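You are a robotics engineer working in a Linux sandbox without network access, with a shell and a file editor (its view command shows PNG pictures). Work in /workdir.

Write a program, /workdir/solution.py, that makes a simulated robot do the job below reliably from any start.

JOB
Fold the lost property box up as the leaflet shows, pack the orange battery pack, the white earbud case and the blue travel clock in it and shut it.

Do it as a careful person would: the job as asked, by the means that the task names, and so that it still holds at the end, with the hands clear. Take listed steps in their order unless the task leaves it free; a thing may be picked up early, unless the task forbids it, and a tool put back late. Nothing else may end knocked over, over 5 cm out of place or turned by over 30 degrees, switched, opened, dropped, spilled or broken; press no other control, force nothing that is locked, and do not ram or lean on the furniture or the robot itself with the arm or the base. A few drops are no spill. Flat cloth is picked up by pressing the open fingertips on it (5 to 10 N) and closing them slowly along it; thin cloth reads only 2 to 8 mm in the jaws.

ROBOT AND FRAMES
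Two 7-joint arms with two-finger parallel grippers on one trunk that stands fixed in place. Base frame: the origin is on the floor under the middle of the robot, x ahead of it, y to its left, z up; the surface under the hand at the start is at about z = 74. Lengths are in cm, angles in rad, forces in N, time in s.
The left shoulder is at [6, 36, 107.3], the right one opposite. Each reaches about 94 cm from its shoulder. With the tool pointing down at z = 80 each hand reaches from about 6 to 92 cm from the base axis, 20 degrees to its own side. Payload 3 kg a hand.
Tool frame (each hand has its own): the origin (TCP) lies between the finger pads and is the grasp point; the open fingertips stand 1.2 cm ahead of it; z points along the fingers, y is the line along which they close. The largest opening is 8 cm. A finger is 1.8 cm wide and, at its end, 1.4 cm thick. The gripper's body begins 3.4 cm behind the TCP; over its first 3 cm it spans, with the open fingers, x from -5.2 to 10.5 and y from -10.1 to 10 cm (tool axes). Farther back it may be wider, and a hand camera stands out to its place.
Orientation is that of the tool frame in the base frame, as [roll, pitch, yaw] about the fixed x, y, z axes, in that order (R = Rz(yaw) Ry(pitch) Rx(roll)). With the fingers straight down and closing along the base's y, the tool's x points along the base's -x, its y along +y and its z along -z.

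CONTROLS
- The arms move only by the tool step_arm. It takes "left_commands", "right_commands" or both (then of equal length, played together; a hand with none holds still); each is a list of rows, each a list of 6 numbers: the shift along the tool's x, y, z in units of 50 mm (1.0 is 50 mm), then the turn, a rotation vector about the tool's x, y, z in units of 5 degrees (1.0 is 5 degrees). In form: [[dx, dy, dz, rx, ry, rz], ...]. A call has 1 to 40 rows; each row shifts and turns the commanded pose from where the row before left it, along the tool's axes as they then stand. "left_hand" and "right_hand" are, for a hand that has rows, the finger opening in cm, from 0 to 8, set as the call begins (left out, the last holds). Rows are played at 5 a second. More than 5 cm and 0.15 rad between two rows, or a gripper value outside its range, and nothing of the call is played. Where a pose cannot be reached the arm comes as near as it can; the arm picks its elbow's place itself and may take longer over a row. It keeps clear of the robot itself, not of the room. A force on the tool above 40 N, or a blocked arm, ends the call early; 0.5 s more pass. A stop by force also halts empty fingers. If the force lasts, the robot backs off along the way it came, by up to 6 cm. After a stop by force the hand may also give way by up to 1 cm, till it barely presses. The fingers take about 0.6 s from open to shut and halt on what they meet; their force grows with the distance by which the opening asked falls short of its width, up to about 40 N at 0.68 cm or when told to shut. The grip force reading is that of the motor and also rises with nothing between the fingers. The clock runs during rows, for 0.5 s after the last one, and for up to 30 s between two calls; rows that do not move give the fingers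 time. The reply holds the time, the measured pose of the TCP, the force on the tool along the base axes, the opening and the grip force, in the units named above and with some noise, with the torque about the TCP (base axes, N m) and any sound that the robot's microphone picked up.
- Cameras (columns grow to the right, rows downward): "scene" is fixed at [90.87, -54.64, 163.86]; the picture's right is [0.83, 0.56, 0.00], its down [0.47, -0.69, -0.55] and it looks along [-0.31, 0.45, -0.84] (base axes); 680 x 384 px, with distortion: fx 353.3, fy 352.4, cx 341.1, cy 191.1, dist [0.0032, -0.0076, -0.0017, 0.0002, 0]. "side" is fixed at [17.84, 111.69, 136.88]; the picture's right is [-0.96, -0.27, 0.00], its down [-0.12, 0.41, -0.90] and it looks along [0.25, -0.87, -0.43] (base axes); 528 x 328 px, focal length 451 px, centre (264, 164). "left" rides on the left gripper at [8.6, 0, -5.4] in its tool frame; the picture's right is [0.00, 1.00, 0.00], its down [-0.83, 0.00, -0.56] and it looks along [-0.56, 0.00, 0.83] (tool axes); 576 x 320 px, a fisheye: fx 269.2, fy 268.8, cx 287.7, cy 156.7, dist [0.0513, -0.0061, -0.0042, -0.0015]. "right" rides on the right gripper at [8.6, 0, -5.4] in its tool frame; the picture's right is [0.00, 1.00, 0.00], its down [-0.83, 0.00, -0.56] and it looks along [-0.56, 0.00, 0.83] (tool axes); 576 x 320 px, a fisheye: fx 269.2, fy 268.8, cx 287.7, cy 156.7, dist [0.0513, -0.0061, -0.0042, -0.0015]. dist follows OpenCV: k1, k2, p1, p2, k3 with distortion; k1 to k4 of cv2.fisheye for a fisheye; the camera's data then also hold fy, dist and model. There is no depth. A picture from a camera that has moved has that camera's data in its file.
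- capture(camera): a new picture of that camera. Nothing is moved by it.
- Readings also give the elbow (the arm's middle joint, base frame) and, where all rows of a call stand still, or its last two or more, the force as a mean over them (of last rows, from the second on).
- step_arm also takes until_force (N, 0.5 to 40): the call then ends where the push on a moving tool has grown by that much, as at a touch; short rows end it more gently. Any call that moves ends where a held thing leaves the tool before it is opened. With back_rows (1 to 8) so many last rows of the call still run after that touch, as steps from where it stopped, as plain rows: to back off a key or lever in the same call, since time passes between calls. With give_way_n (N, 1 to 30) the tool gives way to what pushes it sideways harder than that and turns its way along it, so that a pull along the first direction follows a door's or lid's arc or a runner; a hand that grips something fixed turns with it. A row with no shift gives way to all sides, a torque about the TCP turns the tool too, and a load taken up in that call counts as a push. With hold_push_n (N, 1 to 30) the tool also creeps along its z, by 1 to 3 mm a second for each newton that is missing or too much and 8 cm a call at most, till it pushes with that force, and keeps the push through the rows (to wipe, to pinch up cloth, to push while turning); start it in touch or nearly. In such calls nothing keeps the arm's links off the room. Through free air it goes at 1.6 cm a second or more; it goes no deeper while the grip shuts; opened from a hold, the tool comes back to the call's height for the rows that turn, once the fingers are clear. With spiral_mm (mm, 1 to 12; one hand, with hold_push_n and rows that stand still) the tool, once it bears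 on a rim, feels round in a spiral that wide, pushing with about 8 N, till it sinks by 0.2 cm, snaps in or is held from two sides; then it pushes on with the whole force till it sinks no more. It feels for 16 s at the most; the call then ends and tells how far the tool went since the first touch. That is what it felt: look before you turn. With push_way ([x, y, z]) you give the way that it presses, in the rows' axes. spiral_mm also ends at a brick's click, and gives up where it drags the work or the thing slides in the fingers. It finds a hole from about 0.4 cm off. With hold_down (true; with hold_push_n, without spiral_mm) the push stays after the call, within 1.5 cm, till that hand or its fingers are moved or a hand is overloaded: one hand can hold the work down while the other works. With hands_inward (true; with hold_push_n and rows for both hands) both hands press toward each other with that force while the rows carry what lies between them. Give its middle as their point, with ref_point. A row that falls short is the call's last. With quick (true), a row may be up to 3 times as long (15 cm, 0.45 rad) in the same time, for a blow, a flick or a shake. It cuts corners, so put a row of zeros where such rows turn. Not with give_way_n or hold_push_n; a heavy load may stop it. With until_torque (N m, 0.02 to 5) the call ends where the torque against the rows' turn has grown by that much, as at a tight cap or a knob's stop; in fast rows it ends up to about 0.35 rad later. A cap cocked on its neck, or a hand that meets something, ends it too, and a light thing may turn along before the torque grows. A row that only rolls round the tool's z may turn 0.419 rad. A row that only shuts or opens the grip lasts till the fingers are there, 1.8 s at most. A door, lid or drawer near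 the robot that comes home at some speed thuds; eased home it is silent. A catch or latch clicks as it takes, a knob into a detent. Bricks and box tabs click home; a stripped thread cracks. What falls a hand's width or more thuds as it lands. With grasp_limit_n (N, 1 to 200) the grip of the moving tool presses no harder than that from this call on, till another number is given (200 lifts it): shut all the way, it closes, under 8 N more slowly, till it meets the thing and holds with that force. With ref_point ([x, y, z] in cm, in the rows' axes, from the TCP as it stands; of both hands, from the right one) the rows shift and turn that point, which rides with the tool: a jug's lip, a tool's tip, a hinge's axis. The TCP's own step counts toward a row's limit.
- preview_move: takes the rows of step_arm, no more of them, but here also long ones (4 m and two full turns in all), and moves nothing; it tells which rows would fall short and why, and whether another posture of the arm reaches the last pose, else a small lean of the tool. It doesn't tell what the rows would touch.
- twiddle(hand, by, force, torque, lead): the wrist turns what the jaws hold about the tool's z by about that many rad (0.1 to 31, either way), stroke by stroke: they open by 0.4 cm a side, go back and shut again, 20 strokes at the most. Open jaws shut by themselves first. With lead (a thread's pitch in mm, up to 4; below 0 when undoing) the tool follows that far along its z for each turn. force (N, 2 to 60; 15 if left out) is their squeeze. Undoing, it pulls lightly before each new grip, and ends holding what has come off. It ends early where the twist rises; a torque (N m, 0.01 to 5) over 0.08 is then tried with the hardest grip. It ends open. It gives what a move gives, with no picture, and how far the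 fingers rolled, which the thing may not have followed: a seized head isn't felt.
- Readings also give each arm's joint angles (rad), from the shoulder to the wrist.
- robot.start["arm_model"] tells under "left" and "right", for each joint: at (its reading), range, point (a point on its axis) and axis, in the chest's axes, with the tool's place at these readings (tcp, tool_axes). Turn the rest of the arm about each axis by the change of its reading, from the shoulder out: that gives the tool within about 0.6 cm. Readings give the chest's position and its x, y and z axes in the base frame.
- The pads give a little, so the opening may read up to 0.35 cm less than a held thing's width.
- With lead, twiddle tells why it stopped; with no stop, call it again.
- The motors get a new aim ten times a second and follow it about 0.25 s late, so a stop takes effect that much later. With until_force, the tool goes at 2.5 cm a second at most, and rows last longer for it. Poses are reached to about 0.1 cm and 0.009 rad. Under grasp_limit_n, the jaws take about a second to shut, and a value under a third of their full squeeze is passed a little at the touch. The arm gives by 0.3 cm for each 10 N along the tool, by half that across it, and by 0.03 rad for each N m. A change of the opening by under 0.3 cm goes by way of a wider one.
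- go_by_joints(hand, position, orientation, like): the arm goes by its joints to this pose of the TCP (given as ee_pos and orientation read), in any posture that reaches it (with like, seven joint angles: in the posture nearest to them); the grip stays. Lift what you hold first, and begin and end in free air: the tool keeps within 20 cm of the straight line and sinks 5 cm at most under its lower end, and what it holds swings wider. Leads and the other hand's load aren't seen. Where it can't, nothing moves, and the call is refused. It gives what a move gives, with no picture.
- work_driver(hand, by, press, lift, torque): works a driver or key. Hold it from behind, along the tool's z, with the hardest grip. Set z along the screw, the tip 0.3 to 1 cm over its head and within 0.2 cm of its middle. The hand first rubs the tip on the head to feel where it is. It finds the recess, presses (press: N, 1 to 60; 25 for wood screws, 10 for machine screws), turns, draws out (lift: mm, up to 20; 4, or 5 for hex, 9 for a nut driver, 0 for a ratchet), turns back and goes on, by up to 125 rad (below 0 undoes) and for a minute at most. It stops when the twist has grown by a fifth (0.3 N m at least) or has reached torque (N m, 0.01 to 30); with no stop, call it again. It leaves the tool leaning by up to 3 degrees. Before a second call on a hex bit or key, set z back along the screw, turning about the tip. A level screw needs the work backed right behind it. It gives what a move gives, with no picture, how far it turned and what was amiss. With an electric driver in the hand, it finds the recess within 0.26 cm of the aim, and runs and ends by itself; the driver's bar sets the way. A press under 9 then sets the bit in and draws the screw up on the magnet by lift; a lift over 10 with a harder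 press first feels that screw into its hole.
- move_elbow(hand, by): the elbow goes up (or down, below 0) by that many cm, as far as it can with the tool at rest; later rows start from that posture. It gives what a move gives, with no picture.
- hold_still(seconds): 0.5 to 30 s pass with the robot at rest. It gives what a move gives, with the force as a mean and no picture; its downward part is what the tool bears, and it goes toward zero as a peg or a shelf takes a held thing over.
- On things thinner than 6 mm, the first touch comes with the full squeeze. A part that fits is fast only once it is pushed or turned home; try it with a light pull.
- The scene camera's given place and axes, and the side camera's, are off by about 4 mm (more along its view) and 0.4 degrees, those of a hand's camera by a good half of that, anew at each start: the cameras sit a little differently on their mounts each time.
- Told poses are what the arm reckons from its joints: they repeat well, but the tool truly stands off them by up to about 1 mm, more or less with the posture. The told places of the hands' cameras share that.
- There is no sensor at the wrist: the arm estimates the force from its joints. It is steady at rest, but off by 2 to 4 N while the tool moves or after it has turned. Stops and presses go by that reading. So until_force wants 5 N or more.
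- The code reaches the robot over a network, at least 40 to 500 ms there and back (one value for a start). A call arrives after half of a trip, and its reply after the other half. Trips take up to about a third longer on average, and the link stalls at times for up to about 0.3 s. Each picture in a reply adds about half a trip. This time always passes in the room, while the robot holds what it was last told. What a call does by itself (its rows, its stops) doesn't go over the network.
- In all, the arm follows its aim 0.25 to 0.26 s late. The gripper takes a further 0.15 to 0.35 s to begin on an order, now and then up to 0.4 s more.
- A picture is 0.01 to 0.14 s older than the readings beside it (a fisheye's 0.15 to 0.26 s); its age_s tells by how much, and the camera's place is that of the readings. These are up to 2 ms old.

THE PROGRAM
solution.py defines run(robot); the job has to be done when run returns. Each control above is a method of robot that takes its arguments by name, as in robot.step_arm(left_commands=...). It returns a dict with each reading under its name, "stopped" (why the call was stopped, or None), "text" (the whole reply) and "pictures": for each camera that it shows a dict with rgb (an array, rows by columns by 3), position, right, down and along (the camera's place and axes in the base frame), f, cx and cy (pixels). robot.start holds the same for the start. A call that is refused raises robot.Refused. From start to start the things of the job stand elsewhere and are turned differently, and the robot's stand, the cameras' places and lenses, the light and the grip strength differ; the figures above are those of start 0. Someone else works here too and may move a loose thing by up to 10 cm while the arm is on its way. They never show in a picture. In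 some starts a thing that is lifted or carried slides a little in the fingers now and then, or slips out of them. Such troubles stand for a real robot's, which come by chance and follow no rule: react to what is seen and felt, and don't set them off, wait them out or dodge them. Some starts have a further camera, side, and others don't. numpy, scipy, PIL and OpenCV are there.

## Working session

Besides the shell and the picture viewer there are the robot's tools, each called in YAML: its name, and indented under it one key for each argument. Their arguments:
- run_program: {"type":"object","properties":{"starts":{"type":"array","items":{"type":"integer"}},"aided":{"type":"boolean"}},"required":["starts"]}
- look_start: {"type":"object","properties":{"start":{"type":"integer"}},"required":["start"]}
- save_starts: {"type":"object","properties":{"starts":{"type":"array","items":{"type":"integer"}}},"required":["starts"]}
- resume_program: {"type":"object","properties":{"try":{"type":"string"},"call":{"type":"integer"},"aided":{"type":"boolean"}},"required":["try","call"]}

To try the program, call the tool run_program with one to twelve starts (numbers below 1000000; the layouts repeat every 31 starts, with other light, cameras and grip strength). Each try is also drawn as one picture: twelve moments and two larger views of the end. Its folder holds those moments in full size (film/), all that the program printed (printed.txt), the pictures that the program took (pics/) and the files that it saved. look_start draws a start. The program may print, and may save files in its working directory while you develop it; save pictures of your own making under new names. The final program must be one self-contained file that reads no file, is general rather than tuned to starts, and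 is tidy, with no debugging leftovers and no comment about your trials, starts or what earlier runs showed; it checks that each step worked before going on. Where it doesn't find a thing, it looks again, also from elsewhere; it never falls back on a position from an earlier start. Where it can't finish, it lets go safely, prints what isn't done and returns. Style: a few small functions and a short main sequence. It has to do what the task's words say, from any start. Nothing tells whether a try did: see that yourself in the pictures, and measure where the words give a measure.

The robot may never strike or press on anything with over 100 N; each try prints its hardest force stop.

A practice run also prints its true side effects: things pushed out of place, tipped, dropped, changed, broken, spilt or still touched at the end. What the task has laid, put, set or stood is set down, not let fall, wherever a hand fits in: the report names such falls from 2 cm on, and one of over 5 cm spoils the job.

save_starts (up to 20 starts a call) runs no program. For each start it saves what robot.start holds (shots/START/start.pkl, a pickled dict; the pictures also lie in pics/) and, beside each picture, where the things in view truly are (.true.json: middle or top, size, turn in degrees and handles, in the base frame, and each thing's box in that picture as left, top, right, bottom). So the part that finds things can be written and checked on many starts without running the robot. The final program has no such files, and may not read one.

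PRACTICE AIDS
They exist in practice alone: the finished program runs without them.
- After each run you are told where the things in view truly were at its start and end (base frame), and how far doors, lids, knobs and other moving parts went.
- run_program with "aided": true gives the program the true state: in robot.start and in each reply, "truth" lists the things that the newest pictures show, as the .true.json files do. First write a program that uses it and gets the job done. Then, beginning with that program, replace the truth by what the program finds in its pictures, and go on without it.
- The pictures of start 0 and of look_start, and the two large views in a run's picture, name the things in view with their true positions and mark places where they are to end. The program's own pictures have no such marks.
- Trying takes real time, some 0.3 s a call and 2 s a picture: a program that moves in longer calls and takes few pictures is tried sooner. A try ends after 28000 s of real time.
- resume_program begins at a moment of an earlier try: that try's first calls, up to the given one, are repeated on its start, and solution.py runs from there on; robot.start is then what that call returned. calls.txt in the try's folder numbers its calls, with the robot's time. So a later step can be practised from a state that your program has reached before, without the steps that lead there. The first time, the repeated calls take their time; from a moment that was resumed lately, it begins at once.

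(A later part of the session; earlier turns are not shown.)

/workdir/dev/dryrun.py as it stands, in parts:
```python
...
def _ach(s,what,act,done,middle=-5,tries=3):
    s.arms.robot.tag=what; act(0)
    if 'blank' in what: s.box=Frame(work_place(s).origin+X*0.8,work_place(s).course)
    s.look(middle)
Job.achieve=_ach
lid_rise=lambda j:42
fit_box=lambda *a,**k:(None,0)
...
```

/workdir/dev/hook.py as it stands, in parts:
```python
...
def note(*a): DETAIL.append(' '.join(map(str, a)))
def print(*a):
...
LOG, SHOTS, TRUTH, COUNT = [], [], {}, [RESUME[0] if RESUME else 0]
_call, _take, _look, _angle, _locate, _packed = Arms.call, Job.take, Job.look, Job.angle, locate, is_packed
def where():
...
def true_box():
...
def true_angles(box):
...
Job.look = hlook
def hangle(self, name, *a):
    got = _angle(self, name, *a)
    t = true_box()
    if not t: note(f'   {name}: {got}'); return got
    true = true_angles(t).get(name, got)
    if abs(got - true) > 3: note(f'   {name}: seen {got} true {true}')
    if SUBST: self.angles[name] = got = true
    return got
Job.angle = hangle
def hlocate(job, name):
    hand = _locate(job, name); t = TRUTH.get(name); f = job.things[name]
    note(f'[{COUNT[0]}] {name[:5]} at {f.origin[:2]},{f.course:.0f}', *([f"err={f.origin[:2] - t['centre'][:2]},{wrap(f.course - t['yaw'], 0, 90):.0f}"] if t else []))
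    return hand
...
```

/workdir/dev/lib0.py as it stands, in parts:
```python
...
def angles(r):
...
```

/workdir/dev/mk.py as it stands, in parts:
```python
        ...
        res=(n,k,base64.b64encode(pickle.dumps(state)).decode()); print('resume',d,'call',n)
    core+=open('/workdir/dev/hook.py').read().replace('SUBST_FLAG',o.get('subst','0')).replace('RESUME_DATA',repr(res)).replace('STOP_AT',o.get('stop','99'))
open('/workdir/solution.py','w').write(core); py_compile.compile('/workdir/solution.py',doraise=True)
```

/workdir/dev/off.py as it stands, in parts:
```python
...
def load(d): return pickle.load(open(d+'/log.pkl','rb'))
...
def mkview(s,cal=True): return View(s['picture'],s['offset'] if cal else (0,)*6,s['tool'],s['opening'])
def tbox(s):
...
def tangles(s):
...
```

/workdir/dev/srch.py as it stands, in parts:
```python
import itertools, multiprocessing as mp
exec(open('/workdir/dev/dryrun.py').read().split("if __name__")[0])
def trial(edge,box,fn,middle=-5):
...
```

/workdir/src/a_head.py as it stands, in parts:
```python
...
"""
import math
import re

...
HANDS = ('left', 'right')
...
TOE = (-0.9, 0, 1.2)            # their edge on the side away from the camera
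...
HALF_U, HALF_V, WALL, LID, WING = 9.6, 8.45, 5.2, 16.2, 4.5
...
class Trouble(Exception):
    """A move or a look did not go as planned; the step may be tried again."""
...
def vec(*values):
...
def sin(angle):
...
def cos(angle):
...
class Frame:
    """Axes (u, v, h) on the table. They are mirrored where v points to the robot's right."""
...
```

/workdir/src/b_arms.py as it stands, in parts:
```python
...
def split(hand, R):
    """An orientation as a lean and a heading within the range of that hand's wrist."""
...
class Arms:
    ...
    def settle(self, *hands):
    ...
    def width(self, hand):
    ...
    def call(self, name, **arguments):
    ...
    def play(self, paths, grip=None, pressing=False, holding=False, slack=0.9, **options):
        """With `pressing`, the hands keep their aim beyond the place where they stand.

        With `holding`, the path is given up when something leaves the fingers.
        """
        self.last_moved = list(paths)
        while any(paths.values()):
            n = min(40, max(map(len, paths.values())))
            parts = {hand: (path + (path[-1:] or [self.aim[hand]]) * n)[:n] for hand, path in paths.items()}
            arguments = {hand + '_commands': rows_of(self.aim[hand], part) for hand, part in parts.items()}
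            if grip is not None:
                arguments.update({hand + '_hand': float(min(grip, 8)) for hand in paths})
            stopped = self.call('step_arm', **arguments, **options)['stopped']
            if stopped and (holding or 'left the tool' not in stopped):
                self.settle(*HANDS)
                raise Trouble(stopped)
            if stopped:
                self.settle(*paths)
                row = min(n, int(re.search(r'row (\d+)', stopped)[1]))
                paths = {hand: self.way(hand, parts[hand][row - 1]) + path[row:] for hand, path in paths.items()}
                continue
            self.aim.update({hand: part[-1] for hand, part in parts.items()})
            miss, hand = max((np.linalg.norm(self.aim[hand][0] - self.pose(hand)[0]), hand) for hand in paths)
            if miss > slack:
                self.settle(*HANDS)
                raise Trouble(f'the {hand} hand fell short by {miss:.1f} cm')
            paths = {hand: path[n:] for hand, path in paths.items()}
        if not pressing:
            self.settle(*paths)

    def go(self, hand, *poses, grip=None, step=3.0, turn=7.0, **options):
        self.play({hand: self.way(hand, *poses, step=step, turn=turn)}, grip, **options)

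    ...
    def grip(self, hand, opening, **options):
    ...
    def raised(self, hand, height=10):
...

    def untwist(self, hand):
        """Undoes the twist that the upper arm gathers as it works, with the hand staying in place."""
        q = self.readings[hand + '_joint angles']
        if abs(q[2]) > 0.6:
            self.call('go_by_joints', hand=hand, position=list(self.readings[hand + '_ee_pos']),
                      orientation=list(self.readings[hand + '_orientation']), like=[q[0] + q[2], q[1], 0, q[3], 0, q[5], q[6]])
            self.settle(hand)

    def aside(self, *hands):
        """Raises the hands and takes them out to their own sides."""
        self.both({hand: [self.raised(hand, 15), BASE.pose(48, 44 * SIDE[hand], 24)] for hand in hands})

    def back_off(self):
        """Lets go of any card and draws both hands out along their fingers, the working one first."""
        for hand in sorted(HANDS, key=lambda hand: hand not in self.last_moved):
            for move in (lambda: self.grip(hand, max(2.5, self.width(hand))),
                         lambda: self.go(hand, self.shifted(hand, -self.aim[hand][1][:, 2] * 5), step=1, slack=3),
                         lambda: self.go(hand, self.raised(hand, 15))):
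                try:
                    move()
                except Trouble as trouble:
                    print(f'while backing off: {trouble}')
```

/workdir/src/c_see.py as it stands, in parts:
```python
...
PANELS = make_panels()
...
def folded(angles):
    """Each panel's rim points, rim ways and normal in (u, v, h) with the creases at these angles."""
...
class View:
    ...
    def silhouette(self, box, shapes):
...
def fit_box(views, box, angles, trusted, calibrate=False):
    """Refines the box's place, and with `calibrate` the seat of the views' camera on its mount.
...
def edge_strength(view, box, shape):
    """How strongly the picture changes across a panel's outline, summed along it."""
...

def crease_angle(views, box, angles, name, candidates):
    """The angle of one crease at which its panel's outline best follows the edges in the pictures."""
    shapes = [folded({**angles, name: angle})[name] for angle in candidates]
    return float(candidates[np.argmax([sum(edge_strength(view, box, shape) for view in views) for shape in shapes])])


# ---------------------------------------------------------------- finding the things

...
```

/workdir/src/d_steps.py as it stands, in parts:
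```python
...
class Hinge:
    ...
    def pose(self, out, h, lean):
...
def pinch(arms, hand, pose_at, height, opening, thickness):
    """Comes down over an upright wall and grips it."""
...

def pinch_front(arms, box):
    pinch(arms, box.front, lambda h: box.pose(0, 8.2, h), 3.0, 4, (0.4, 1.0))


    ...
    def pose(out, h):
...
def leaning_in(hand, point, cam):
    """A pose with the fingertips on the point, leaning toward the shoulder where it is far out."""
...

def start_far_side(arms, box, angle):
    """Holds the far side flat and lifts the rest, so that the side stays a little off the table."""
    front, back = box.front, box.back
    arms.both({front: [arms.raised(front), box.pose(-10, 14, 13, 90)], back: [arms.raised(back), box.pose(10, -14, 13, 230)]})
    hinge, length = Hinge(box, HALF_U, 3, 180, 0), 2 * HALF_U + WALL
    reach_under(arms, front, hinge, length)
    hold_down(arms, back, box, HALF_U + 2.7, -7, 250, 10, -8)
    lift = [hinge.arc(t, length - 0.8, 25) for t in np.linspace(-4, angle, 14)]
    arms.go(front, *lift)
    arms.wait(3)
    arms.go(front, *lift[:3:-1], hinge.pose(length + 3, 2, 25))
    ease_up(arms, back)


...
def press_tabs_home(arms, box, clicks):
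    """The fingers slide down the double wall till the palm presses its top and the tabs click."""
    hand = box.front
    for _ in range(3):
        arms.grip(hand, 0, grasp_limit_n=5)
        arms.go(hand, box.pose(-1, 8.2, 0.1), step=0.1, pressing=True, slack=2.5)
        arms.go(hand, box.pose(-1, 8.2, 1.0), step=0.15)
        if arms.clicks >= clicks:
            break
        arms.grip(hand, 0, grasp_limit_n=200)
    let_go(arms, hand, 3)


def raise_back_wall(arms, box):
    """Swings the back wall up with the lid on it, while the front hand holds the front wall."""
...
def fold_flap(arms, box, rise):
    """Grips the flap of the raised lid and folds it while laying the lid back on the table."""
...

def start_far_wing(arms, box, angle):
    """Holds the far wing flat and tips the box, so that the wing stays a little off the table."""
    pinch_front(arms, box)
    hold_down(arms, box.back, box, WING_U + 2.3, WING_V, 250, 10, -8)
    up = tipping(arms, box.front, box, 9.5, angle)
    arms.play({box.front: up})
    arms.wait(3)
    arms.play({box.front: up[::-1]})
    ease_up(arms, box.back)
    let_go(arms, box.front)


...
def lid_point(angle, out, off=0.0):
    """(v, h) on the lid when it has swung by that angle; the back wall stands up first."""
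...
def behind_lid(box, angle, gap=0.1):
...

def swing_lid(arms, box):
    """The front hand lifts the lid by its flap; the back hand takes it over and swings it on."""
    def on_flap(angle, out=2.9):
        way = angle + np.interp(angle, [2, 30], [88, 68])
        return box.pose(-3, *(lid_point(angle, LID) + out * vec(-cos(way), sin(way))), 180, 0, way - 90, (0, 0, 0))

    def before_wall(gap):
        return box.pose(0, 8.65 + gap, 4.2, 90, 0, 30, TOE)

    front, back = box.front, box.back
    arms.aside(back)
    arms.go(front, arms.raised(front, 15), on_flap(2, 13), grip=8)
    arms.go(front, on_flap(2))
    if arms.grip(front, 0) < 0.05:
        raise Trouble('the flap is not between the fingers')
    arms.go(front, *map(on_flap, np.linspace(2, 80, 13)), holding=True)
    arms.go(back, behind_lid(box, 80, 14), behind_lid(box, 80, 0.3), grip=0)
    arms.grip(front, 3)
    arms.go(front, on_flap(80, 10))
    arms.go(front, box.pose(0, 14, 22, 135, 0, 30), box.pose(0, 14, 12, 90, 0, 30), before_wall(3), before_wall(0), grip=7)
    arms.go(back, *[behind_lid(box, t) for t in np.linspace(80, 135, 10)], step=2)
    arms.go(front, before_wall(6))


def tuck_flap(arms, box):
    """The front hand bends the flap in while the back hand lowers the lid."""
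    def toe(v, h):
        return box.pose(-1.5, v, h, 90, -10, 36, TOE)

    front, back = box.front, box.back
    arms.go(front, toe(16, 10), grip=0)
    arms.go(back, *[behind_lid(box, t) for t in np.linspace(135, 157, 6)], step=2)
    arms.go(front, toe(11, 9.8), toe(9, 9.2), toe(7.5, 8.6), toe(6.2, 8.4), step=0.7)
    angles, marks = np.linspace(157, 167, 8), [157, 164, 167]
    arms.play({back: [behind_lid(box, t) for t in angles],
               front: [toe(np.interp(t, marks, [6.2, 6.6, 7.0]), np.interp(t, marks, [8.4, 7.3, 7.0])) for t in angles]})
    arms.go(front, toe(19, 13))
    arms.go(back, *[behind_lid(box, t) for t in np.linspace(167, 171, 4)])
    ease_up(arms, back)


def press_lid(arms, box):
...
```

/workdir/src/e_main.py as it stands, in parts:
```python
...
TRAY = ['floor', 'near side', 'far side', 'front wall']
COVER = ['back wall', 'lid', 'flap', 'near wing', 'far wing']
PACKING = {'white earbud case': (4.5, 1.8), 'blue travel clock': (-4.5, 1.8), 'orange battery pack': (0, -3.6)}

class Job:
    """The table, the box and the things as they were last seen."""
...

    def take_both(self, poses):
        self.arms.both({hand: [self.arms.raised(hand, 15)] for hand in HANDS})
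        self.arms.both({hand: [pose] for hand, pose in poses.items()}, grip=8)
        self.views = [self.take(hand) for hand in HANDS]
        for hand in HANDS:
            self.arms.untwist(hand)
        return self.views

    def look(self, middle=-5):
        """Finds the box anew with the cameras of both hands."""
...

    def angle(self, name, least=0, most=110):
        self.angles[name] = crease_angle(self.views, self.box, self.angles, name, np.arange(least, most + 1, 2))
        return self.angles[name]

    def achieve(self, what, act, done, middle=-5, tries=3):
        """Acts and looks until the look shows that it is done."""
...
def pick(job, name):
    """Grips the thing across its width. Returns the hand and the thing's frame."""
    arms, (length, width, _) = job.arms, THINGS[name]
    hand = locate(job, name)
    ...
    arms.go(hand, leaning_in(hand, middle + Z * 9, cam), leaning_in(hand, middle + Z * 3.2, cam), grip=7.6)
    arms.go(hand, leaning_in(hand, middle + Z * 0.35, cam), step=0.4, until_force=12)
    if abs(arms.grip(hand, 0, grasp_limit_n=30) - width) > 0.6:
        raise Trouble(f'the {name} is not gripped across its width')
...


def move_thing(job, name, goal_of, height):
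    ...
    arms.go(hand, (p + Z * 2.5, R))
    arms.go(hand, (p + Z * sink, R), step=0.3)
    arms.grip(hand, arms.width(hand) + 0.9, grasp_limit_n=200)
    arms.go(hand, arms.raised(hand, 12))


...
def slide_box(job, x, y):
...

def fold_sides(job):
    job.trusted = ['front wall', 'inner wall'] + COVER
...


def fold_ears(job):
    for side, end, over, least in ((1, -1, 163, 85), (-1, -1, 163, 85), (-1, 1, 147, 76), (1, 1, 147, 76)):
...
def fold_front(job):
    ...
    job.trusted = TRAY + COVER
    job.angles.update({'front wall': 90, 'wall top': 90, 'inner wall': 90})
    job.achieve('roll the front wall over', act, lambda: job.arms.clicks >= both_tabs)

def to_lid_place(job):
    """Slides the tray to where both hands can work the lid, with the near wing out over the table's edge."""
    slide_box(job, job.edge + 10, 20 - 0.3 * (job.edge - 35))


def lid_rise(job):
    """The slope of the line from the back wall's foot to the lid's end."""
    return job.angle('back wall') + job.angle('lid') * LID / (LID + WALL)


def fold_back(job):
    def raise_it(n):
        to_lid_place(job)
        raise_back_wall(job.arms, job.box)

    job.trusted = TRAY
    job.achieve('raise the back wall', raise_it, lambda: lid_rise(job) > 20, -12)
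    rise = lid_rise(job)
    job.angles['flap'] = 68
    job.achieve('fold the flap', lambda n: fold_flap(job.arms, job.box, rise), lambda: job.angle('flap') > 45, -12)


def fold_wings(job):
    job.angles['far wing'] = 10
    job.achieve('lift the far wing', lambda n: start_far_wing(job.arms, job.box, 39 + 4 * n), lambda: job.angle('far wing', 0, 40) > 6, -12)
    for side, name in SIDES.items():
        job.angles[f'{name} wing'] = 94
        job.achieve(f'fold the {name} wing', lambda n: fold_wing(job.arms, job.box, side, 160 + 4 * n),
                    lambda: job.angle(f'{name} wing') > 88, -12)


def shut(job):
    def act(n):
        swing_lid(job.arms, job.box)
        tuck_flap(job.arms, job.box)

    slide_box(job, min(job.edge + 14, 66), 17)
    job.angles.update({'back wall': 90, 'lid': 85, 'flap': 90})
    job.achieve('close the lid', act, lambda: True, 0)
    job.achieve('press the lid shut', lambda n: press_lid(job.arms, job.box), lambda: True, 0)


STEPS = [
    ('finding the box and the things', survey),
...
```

```bash
cd /workdir; grep -v seen runs/038_start18/detail.txt | tail -24 | cut -c1-130; python3 dev/sh.py 038_start18 292,316,484,495 1.1 f
```

```text
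[158] fold_sides box=[65.5 -6. ],88 err=[-0.02  0.03],-0.0 FS=89 FBE=-20 FFE=-21
[175] fold_ears box=[65.5 -6. ],88 err=[-0.03 -0.  ],-0.3 FS=85 FBE=93
[192] fold_ears box=[65.5 -6. ],88 err=[0.01 0.06],0.2 NS=85 NBE=94
[209] fold_ears box=[65.5 -6. ],88 err=[-0.03  0.1 ],0.3 NFE=82
[226] fold_ears box=[65.5 -5.9],88 err=[-0.01  0.02],0.2 FFE=82
  !![258] fold_front/act/press_tabs_home: heard: click, click
[268] fold_front box=[65.8 -6. ],89 err=[0.28 0.01],-1.0 FW=90 WT=87 IW=92 NS=89 NFE=90 FS=90 FFE=90
[281] fold_back/raise_it/to_lid_place/slide_box box=[65.  13.9],90 err=[-0.04 -0.01],0.6
[301] fold_back box=[65.1 13.8],91 err=[-0.07 -0.01],0.4 BW=29 lid=4
[320] fold_back box=[65.  13.8],91 err=[-0.01 -0.02],0.4 flap=69
[339] fold_wings box=[65.2 13.7],91 err=[-0.06 -0.03],0.5 BW=0 lid=1 FW=8
[356] fold_wings box=[65.  13.6],92 err=[-0.04 -0.03],0.3 NW=93
[373] fold_wings box=[65.2 13.5],91 err=[ 0.01 -0.08],0.5 NW=90 FW=94
[386] pack/slide_box box=[66.2  2. ],90 err=[-0.   -0.02],0.5 WT=85 IW=94
[391] white at [ 83.73 -44.26],117 err=[0.03 0.04],-1
[406] pack box=[66.2  2. ],90 err=[ 0.02 -0.03],0.4
[411] blue  at [69.88 36.87],107 err=[-0.02 -0.03],1
[426] pack box=[66.2  2. ],90 err=[-0.01 -0.02],0.4
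[431] orang at [ 61.4 -49.7],180 err=[-0.1 -0.1],0
[446] pack box=[66.2  2. ],90 err=[-0.   -0.04],0.4
[459] shut/slide_box box=[66. 17.],90 err=[ 0.02 -0.01],0.4
[484] shut box=[65.8 16.9],91 err=[ 0.12 -0.09],-0.1 BW=88 lid=89 flap=90 NBE=89 FBE=90
[495] shut box=[65.8 16.9],91 err=[ 0.06 -0.09],0.1 lid=93 flap=87
The box is folded, packed and shut.
```

```bash
cd /workdir; python3 dev/sh.py 038_start18 301,320,484,495 1.0 f
```

```text
(no output)
```

View /workdir/tmp/a.png

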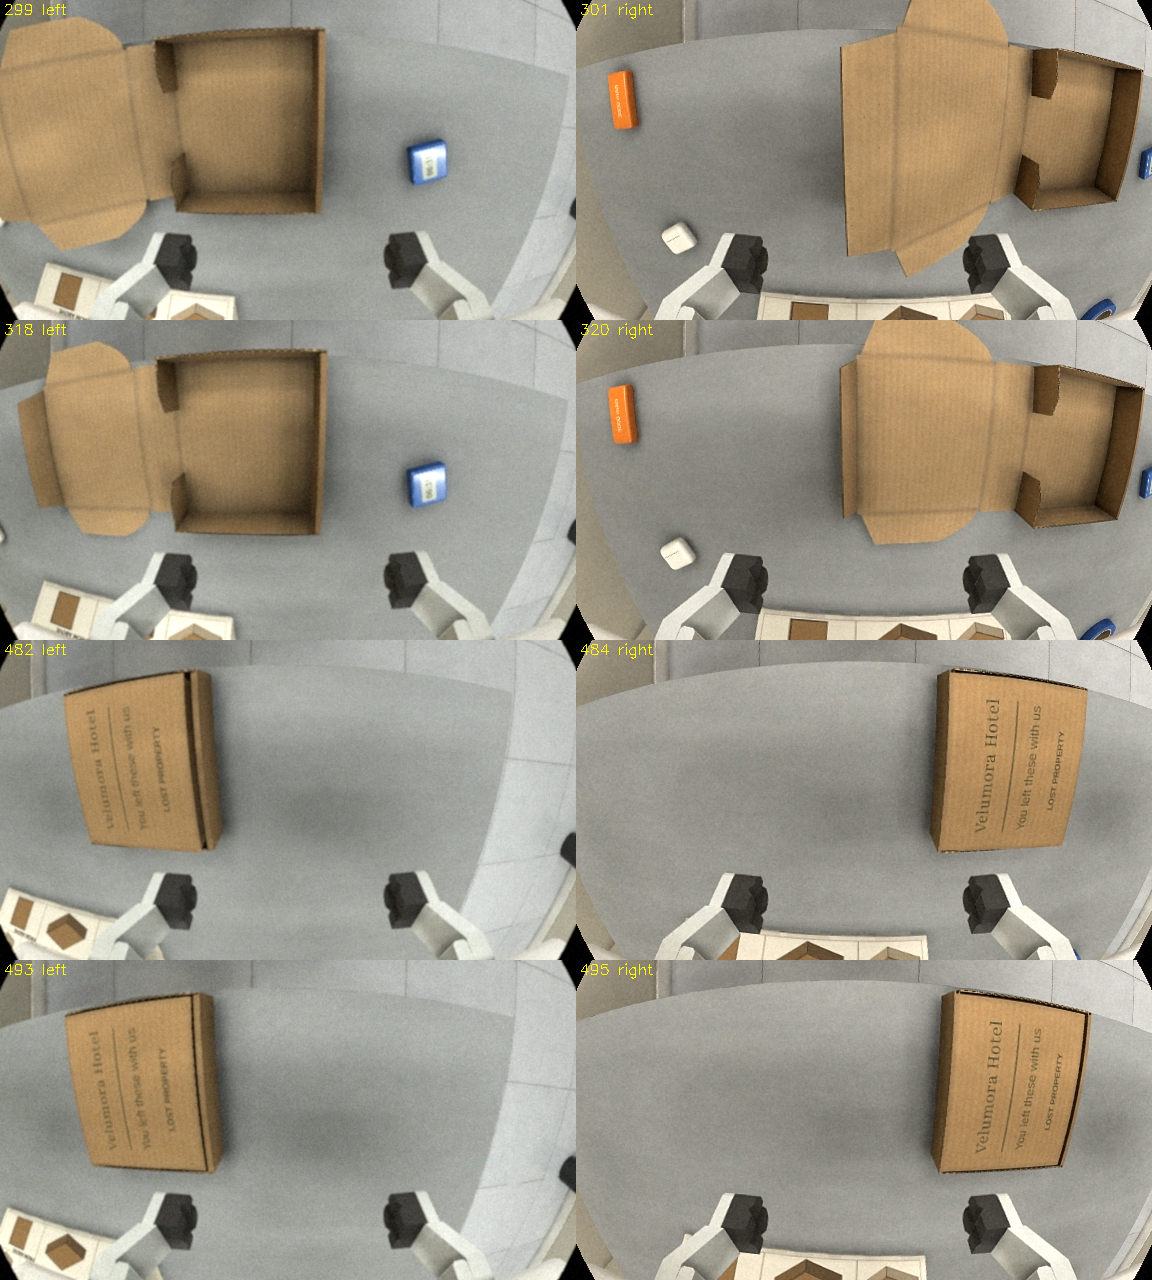

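```bash
cd /workdir; python3 - <<'E'
p='src/c_see.py'; s=open(p).read()
a=s.index('def crease_angle('); b=s.index('# ---------------------------------------------------------------- finding the things')
s=s[:a]+'''def mismatch(view, box, shapes):
    """The number of pixels in which the box's silhouette and the card seen differ."""
    return (abs(view.silhouette(box, shapes) - view.card) * view.usable).sum()


def fit_creases(views, box, angles, ranges):
    """The angles of some creases at which the box best agrees with the pictures."""
    @functools.cache
    def agreement(values):
        shapes = folded({**angles, **dict(zip(ranges, values))})
        return sum(sum(edge_strength(view, box, shapes[name]) for name in ranges) - 0.004 * mismatch(view, box, shapes)
                   for view in views)

    best = max(itertools.product(*(range(a, b + 1, 2 if len(ranges) == 1 else 10) for a, b in ranges.values())), key=agreement)
    for step in (4, 4, 2, 2, 1):
        best = max(itertools.product(*((value - step, value, value + step) for value in best)), key=agreement)
    return dict(zip(ranges, best))


'''+s[b:]
open(p,'w').write(s)
p='src/a_head.py'; s=open(p).read()
s=s.replace("import math\n","import functools\nimport itertools\nimport math\n")
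open(p,'w').write(s)
E
cat > tmp/t5.py <<'E'
exec(open('/workdir/dev/off.py').read())
import multiprocessing as mp
def short(n): return ''.join(w[0] for w in n.split()).upper() if ' ' in n else n
def one(d):
    L,S=load(d); S=[s for s in S if s['tag'].endswith('look') and 'bring' not in s['tag'] and 'slide' not in s['tag'] and 'pack' not in s['tag']]; res=[d]; last={}
    for a,b in zip(S[0::2],S[1::2]):
        V=[mkview(a),mkview(b)]; A=tangles(b); tb=tbox(b)
        box,sh=fit_box(V,Frame(*b['box']),b['angles'],b['trusted'])
        out=f"{b['n']} {b['tag'][5:9]}"
        ch=[n for n in A if abs(A[n]-last.get(n,0))>5 and n not in ('wall top','inner wall') and A[n]>-1]; last=A
        G=dict(b['angles'])
        if b['tag'][:9] in ('fold_back','fold_wing','shut/look'):
            t=time.time(); r=fit_creases(V,box,G,{'back wall':(0,90),'lid':(0,100)}); G.update(r)
            out+=f" {A['back wall']:.0f}+{A['lid']:.0f}/{r['back wall']}+{r['lid']}"
            ch=[n for n in ch if n not in r and not 'shut' in b['tag']]
        for name in ch:
            out+=f" {short(name)} {A[name]:.0f}/{fit_creases(V,box,G,{name:(0,110)})[name]}"
        res.append(out)
    return ' | '.join(res)
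with mp.Pool(2) as p:
    for r in p.imap(one,[d for a in sys.argv[1:] for d in sorted(glob.glob(f'runs/{a}*'))]): print(r)
E
time python3 tmp/t5.py 038 035 036_start12
```

```text
runs/038_start1 | 96 side FS 10/11 | 113 side NS 88/88 | 130 side FS 89/89 | 147 ears FBE 93/91 | 164 ears NBE 92/91 | 181 ears NFE 82/84 | 198 ears FFE 83/86 | 239 fron FW 90/90 NFE 90/89 FS 90/95 FFE 90/85 | 273 back 29+5/27+7 | 292 back 29+3/7+-7 flap 69/71 | 311 wing 0+2/4+-4 FW 8/6 | 328 wing 0+2/5+-5 NW 92/91 | 345 wing 0+2/4+-4 FW 94/94 | 457 look 88+90/88+89 | 468 look 88+92/88+92
runs/038_start12 | 92 side FS 11/11 | 109 side NS 88/88 | 126 side FS 90/90 | 143 ears FS 85/85 FBE 92/90 | 160 ears NBE 93/91 | 178 ears NFE 82/83 | 195 ears FFE 82/86 | 240 fron FW 90/90 NFE 90/88 FS 90/94 FFE 90/85 | 274 back 25+2/23+5 | 294 back 25+2/7+-7 flap 69/72 | 313 wing 1+0/-3+3 FW 8/13 | 330 wing 0+0/-2+2 NW 91/88 | 348 wing 0+0/-3+3 FW 94/92 | 459 look 88+89/87+90 | 470 look 88+92/87+93
runs/038_start18 | 124 side FS 10/10 | 141 side NS 89/89 | 158 side FS 89/89 | 175 ears FBE 93/90 | 192 ears NBE 94/91 | 209 ears NFE 82/83 | 226 ears FFE 82/82 | 267 fron FW 90/89 NFE 90/86 FS 90/93 FFE 90/92 | 301 back 29+4/39+-9 | 320 back 29+3/7+-7 flap 69/70 | 339 wing 0+1/1+-1 FW 8/9 | 356 wing 0+1/3+-3 NW 93/93 | 373 wing 0+1/1+-1 FW 94/94 | 484 look 88+89/87+90 | 495 look 88+93/87+94
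runs/038_start3 | 115 side FS 11/10 | 132 side NS 90/89 | 150 side FS 90/90 | 167 ears FBE 93/90 | 185 ears NBE 92/89 | 202 ears NFE 82/85 | 219 ears FFE 82/86 | 260 fron FW 90/90 NFE 90/88 FS 90/93 FFE 90/85 | 295 back 30+2/38+-8 | 314 back 30+1/7+-7 flap 69/70 | 333 wing 1+-0/-3+3 FW 8/13
runs/035_start0 | 257 fron FW 90/96 NS 90/86 NBE 92/85 NFE 90/86 FS 90/95 FBE 92/90 FFE 90/83 | 300 back 35+5/2+1 flap 69/68 | 323 wing 0+2/3+-3 FW 8/9 | 345 wing -0+2/5+-5 NW 93/94 | 363 wing -0+2/3+-3 FW 95/96 | 524 look 88+89/87+90 | 537 look 88+92/87+93
runs/036_start12 | 92 side FS 11/9 | 109 side NS 89/89 | 126 side FS 90/90 | 143 ears FS 85/84 FBE 92/89 | 160 ears NBE 91/90 | 177 ears NFE 82/84 | 194 ears FFE 82/86 | 236 fron FW 90/91 NFE 90/89 FS 90/94 FFE 90/85 | 273 back 30+9/33+-10 | 294 back 83+8/16+23 | 315 back 29+8/99+77
real	0m29.995s
user	0m56.847s
sys	0m0.369s
```

```bash
cd /workdir; python3 - <<'E'
p='src/b_arms.py'; s=open(p).read()
s=s.replace('''        With `holding`, the path is given up when something leaves the fingers.
        """''','''        With `holding`, the path is given up when something leaves the fingers.
        Returns whether it ended at a touch that `until_force` asked for.
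        """''')
s=s.replace('''            if stopped and (holding or 'left the tool' not in stopped):''','''            if stopped and 'as much as was asked' in stopped:
                self.settle(*paths)
                return True
            if stopped and (holding or 'left the tool' not in stopped):''')
s=s.replace('''        if not pressing:
            self.settle(*paths)

''','''        if not pressing:
            self.settle(*paths)
        return False

''')
s=s.replace("        self.play({hand: self.way(hand, *poses, step=step, turn=turn)}, grip, **options)","        return self.play({hand: self.way(hand, *poses, step=step, turn=turn)}, grip, **options)")
a=s.index('    def untwist('); b=s.index('    def aside(')
s=s[:a]+'''    def untwist(self, hand, most=0.6):
        """Undoes the twist that the arm gathers as it works, with the hand in free air."""
        q = self.readings[hand + '_joint angles']
        if abs(q[2]) > most:
            place = self.raised(hand, 20)[0]
            self.call('go_by_joints', hand=hand, position=place.tolist(), orientation=list(self.readings[hand + '_orientation']),
                      like=[q[0] + q[2], abs(q[1]), 0, q[3], 0, abs(q[5]), q[6] + q[4]])
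            self.settle(hand)

'''+s[b:]
s=s.replace("self.grip(hand, max(2.5, self.width(hand))),","self.grip(hand, max(2.5, self.width(hand) + 0.9), grasp_limit_n=200),")
s=s.replace("                         lambda: self.go(hand, self.raised(hand, 15))):","                         lambda: self.untwist(hand, 1.6),\n                         lambda: self.go(hand, self.raised(hand, 15))):")
open(p,'w').write(s)

p='src/d_steps.py'; s=open(p).read()
s=s.replace('''    for _ in range(3):
        arms.grip(hand, 0, grasp_limit_n=5)
        arms.go(hand, box.pose(-1, 8.2, 0.1), step=0.1, pressing=True, slack=2.5)
''','''    for depth in (0.4, 0.1, 0.1):
        arms.grip(hand, 0, grasp_limit_n=5)
        arms.go(hand, box.pose(-1, 8.2, depth), step=0.06, pressing=True, slack=2.5)
''')
a=s.index('def swing_lid('); b=s.index('def tuck_flap(')
s=s[:a]+'''def lift_lid(arms, box, start):
    """The front hand lifts the lid by its flap, and the back hand takes it over."""
    def on_flap(angle, out=2.9):
        way = angle + np.interp(angle - start, [0, 28], [88, 68])
        return box.pose(-3, *(lid_point(angle, LID) + out * vec(-cos(way), sin(way))), 180, 0, way - 90, (0, 0, 0))

    front, back = box.front, box.back
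    arms.aside(back)
    arms.go(front, arms.raised(front, 15), on_flap(start, 13), grip=8)
    arms.go(front, on_flap(start))
    if arms.grip(front, 0) < 0.05:
        raise Trouble('the flap is not between the fingers')
    arms.go(front, *map(on_flap, np.linspace(start, 80, 13)), holding=True)
    arms.go(back, behind_lid(box, 80, 14), behind_lid(box, 80, 0.3), grip=0)
    arms.grip(front, 3)
    arms.go(front, on_flap(80, 10))


def swing_lid(arms, box, start):
    """The back hand swings the lid on, while the front hand keeps the box from sliding."""
    def before_wall(gap):
        return box.pose(0, 8.65 + gap, 4.2, 90, 0, 30, TOE)

    arms.go(box.front, box.pose(0, 14, 22, 135, 0, 30), box.pose(0, 14, 12, 90, 0, 30), before_wall(3), before_wall(0), grip=7)
    arms.go(box.back, *[behind_lid(box, t) for t in np.linspace(start, 135, 10)], step=2)
    arms.go(box.front, before_wall(6))


'''+s[b:]
s=s.replace("way = angle + np.interp(angle - start, [0, 28], [88, 68])","way = angle + np.interp(angle, [2, 30], [88, 68])")
open(p,'w').write(s)

p='src/c_see.py'; s=open(p).read()
s=s.replace('''def fit_creases(''','''def sticking_out(view, box, angles):
    """The area of card seen close beside the box's silhouette, as a share of the silhouette."""
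    mask = view.silhouette(box, folded(angles))
    ring = cv2.dilate(mask, np.ones((41, 41))) - cv2.dilate(mask, np.ones((11, 11)))
    return (ring * view.card * view.usable).sum() / (mask.sum() + 1)


def fit_creases(''')
open(p,'w').write(s)

p='src/e_main.py'; s=open(p).read()
s=s.replace("'white earbud case': (4.5, 1.8), 'blue travel clock': (-4.5, 1.8)","'white earbud case': (4.2, 1.8), 'blue travel clock': (-4.0, 1.8)")
s=s.replace('''    def take_both(self, poses):
        self.arms.both''','''    def take_both(self, poses):
        for hand in HANDS:
            self.arms.untwist(hand, 1.6)
        self.arms.both''')
s=s.replace('''    def angle(self, name, least=0, most=110):
        self.angles[name] = crease_angle(self.views, self.box, self.angles, name, np.arange(least, most + 1, 2))
        return self.angles[name]
''','''    def measure(self, ranges):
        self.angles.update(fit_creases(self.views, self.box, self.angles, ranges))

    def angle(self, name, least=0, most=110):
        self.measure({name: (least, most)})
        return self.angles[name]

    def lid_swing(self, share=1.0):
        """The back wall's angle and that share of the lid's."""
        self.measure({'back wall': (0, 90), 'lid': (0, 100)})
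        return self.angles['back wall'] + self.angles['lid'] * share
''')
s=s.replace('''    arms.go(hand, leaning_in(hand, middle + Z * 0.35, cam), step=0.4, until_force=12)
''','''    if arms.go(hand, leaning_in(hand, middle + Z * 0.35, cam), step=0.4, until_force=12):
        raise Trouble(f'the fingers met something beside the {name}')
''')
s=s.replace("    arms.go(hand, (p + Z * sink, R), step=0.3)\n","    arms.go(hand, (p + Z * sink, R), step=0.3, until_force=12)\n")
a=s.index('def fold_sides('); b=s.index('def fold_ears(')
s=s[:a]+'''def fold_pair(job, panel, start_far, fold, least, middle):
    """Folds the near and the far side or wing. The far one is first brought off the table."""
    near, far = f'near {panel}', f'far {panel}'

    def lift():
        job.achieve(f'lift the {far}', lambda n: start_far(job.arms, job.box, 4 * n), lambda: job.angle(far) > 6, middle)

    def act(side, name, n):
        if side > 0 and job.angles[far] <= 6:
            lift()
        fold(job.arms, job.box, side, 160 + 4 * n)
        job.angles[name] = 90

    lift()
    for side, name in ((-1, near), (1, far)):
        job.achieve(f'fold the {name} up', lambda n: act(side, name, n), lambda: job.angle(name) > least, middle)


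def fold_sides(job):
    job.trusted = ['front wall', 'inner wall'] + COVER
    fold_pair(job, 'side', start_far_side, fold_side, 84, -5)


'''+s[b:]
s=s.replace("job.angles.update({'front wall': 90, 'wall top': 90, 'inner wall': 90})","job.angles.update({name: 90 for name in PANELS if name not in COVER + ['floor']})")
a=s.index('def to_lid_place('); b=s.index('STEPS = [')
s=s[:a]+'''def to_lid_place(job):
    """Slides the tray to where both hands can work the lid, with the near wing out over the table's edge."""
    slide_box(job, job.edge + 10, np.interp(job.edge, [35, 45, 55], [26, 18, 14]))


def fold_back(job):
    def rise():
        return job.lid_swing(LID / (LID + WALL))

    def raise_wall(n):
        to_lid_place(job)
        raise_back_wall(job.arms, job.box)
        job.angles['back wall'] = 30

    def fold(n):
        if n > 0 and rise() < 18:
            job.achieve('raise the back wall', raise_wall, lambda: rise() > 18, -12)
        fold_flap(job.arms, job.box, rise())
        job.angles.update({'back wall': 0, 'lid': 1, 'flap': 68})

    job.trusted = TRAY
    job.achieve('raise the back wall', raise_wall, lambda: rise() > 18, -12)
    job.achieve('fold the flap', fold, lambda: job.angle('flap') > 55, -12)


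def fold_wings(job):
    to_lid_place(job)
    fold_pair(job, 'wing', start_far_wing, fold_wing, 86, -12)


def shut(job):
    def close(n):
        arms, swing = job.arms, job.lid_swing() if n else 2
        if swing < 55:
            slide_box(job, min(job.edge + 14, 66), 17)
            lift_lid(arms, job.box, max(2, swing))
            swing = 80
        else:
            swing = min(swing - 10, 135)
            arms.go(job.box.back, behind_lid(job.box, swing, 12), behind_lid(job.box, swing, 0.5), grip=0)
        swing_lid(arms, job.box, swing)
        tuck_flap(arms, job.box)
        job.angles.update({'back wall': 88, 'lid': 88, 'flap': 90})

    def is_down(least):
        return job.lid_swing() >= least and max(sticking_out(view, job.box, job.angles) for view in job.views) < 0.02

    job.achieve('close the lid', close, lambda: is_down(168), 0)
    job.achieve('press the lid shut', lambda n: press_lid(job.arms, job.box), lambda: is_down(178), 0)


'''+s[b:]
open(p,'w').write(s)
p='src/d_steps.py'; s=open(p).read()
s=s.replace("def start_far_side(arms, box, angle):","def start_far_side(arms, box, extra):").replace("np.linspace(-4, angle, 14)","np.linspace(-4, 36 + extra, 14)")
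s=s.replace("def start_far_wing(arms, box, angle):","def start_far_wing(arms, box, extra):").replace("box, 9.5, angle)","box, 9.5, 43 + extra)")
open(p,'w').write(s)

p='dev/hook.py'; s=open(p).read()
s=s.replace("_look, _angle,","_look, _measure,").replace("Job.look, Job.angle,","Job.look, Job.measure,")
a=s.index('def hangle('); b=s.index('def hlocate(')
s=s[:a]+'''def hmeasure(self, ranges):
    _measure(self, ranges)
    t = true_box(); A = true_angles(t) if t else {}
    note('   ', *[f'{n}: {self.angles[n]}' + (f' ({A[n]:.0f})' if n in A else '') for n in ranges],
         *([np.array([sticking_out(v, self.box, self.angles) for v in self.views]) * 100] if self.angles.get('lid', 0) > 50 else []))
Job.measure = hmeasure
'''+s[b:]
open(p,'w').write(s)
p='dev/dryrun.py'; s=open(p).read()
s=s.replace("lid_rise=lambda j:42","Job.lid_swing=lambda j,s=1:33\nJob.measure=lambda j,r:None").replace("s.look(middle)\nJob","s.look(middle)\n    if 'lift the' in what: s.angles[what[9:]]=10\nJob")
open(p,'w').write(s)
E
(python3 dev/dryrun.py 35 1 > tmp/d1.txt; python3 dev/dryrun.py 45 -1 >> tmp/d1.txt) & python3 dev/dryrun.py 55 1 ; wait; cat tmp/d1.txt; python3 dev/mk.py
```

```text
== edge 55 1
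  lift the far wing reach=7.71 ('left', 15)/16 @lift:1233/start_far_wing:874
  lift the far wing lim=-0.21 ('left', 15, 'q4=0.29')/16 @lift:1233/start_far_wing:874
  slide the box clear=1.84 23/24 @close:1309/lift_lid:917
== edge 35 1
  fold the near back ear in links=-2.96 (0, (2, 2))/13 @fold_ears:1255/fold_ear:786
  fold the near front ear in links=-1.31 (0, (2, 2))/10 @fold_ears:1255/fold_ear:786
  roll the front wall over links=1.50 (0, (2, 2))/4 @fold_front:1271/roll_inner_wall:820
  slide the box clear=1.84 23/24 @close:1309/lift_lid:917
== edge 45 -1
  slide the box clear=1.84 23/24 @close:1309/lift_lid:917
```

```bash
cd /workdir; python3 - <<'E'
p='src/d_steps.py'; s=open(p).read()
s=s.replace('''def pinch_front(arms, box):
    pinch(arms, box.front, lambda h: box.pose(0, 8.2, h), 3.0, 4, (0.4, 1.0))''','''def pinch_front(arms, box, lean=0):
    pinch(arms, box.front, lambda h: box.pose(0, 8.2, h, 180, lean), 3.0, 4, (0.4, 1.0))''')
s=s.replace('''off the table."""
    pinch_front(arms, box)
    hold_down''','''off the table."""
    pinch_front(arms, box, -10)
    hold_down''')
open(p,'w').write(s)
E
(python3 dev/dryrun.py 35 1 fold_wings > tmp/d1.txt) & python3 dev/dryrun.py 55 1 fold_wings; wait; cat tmp/d1.txt; python3 dev/mk.py
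```

```text
== edge 55 1
== edge 35 1
```

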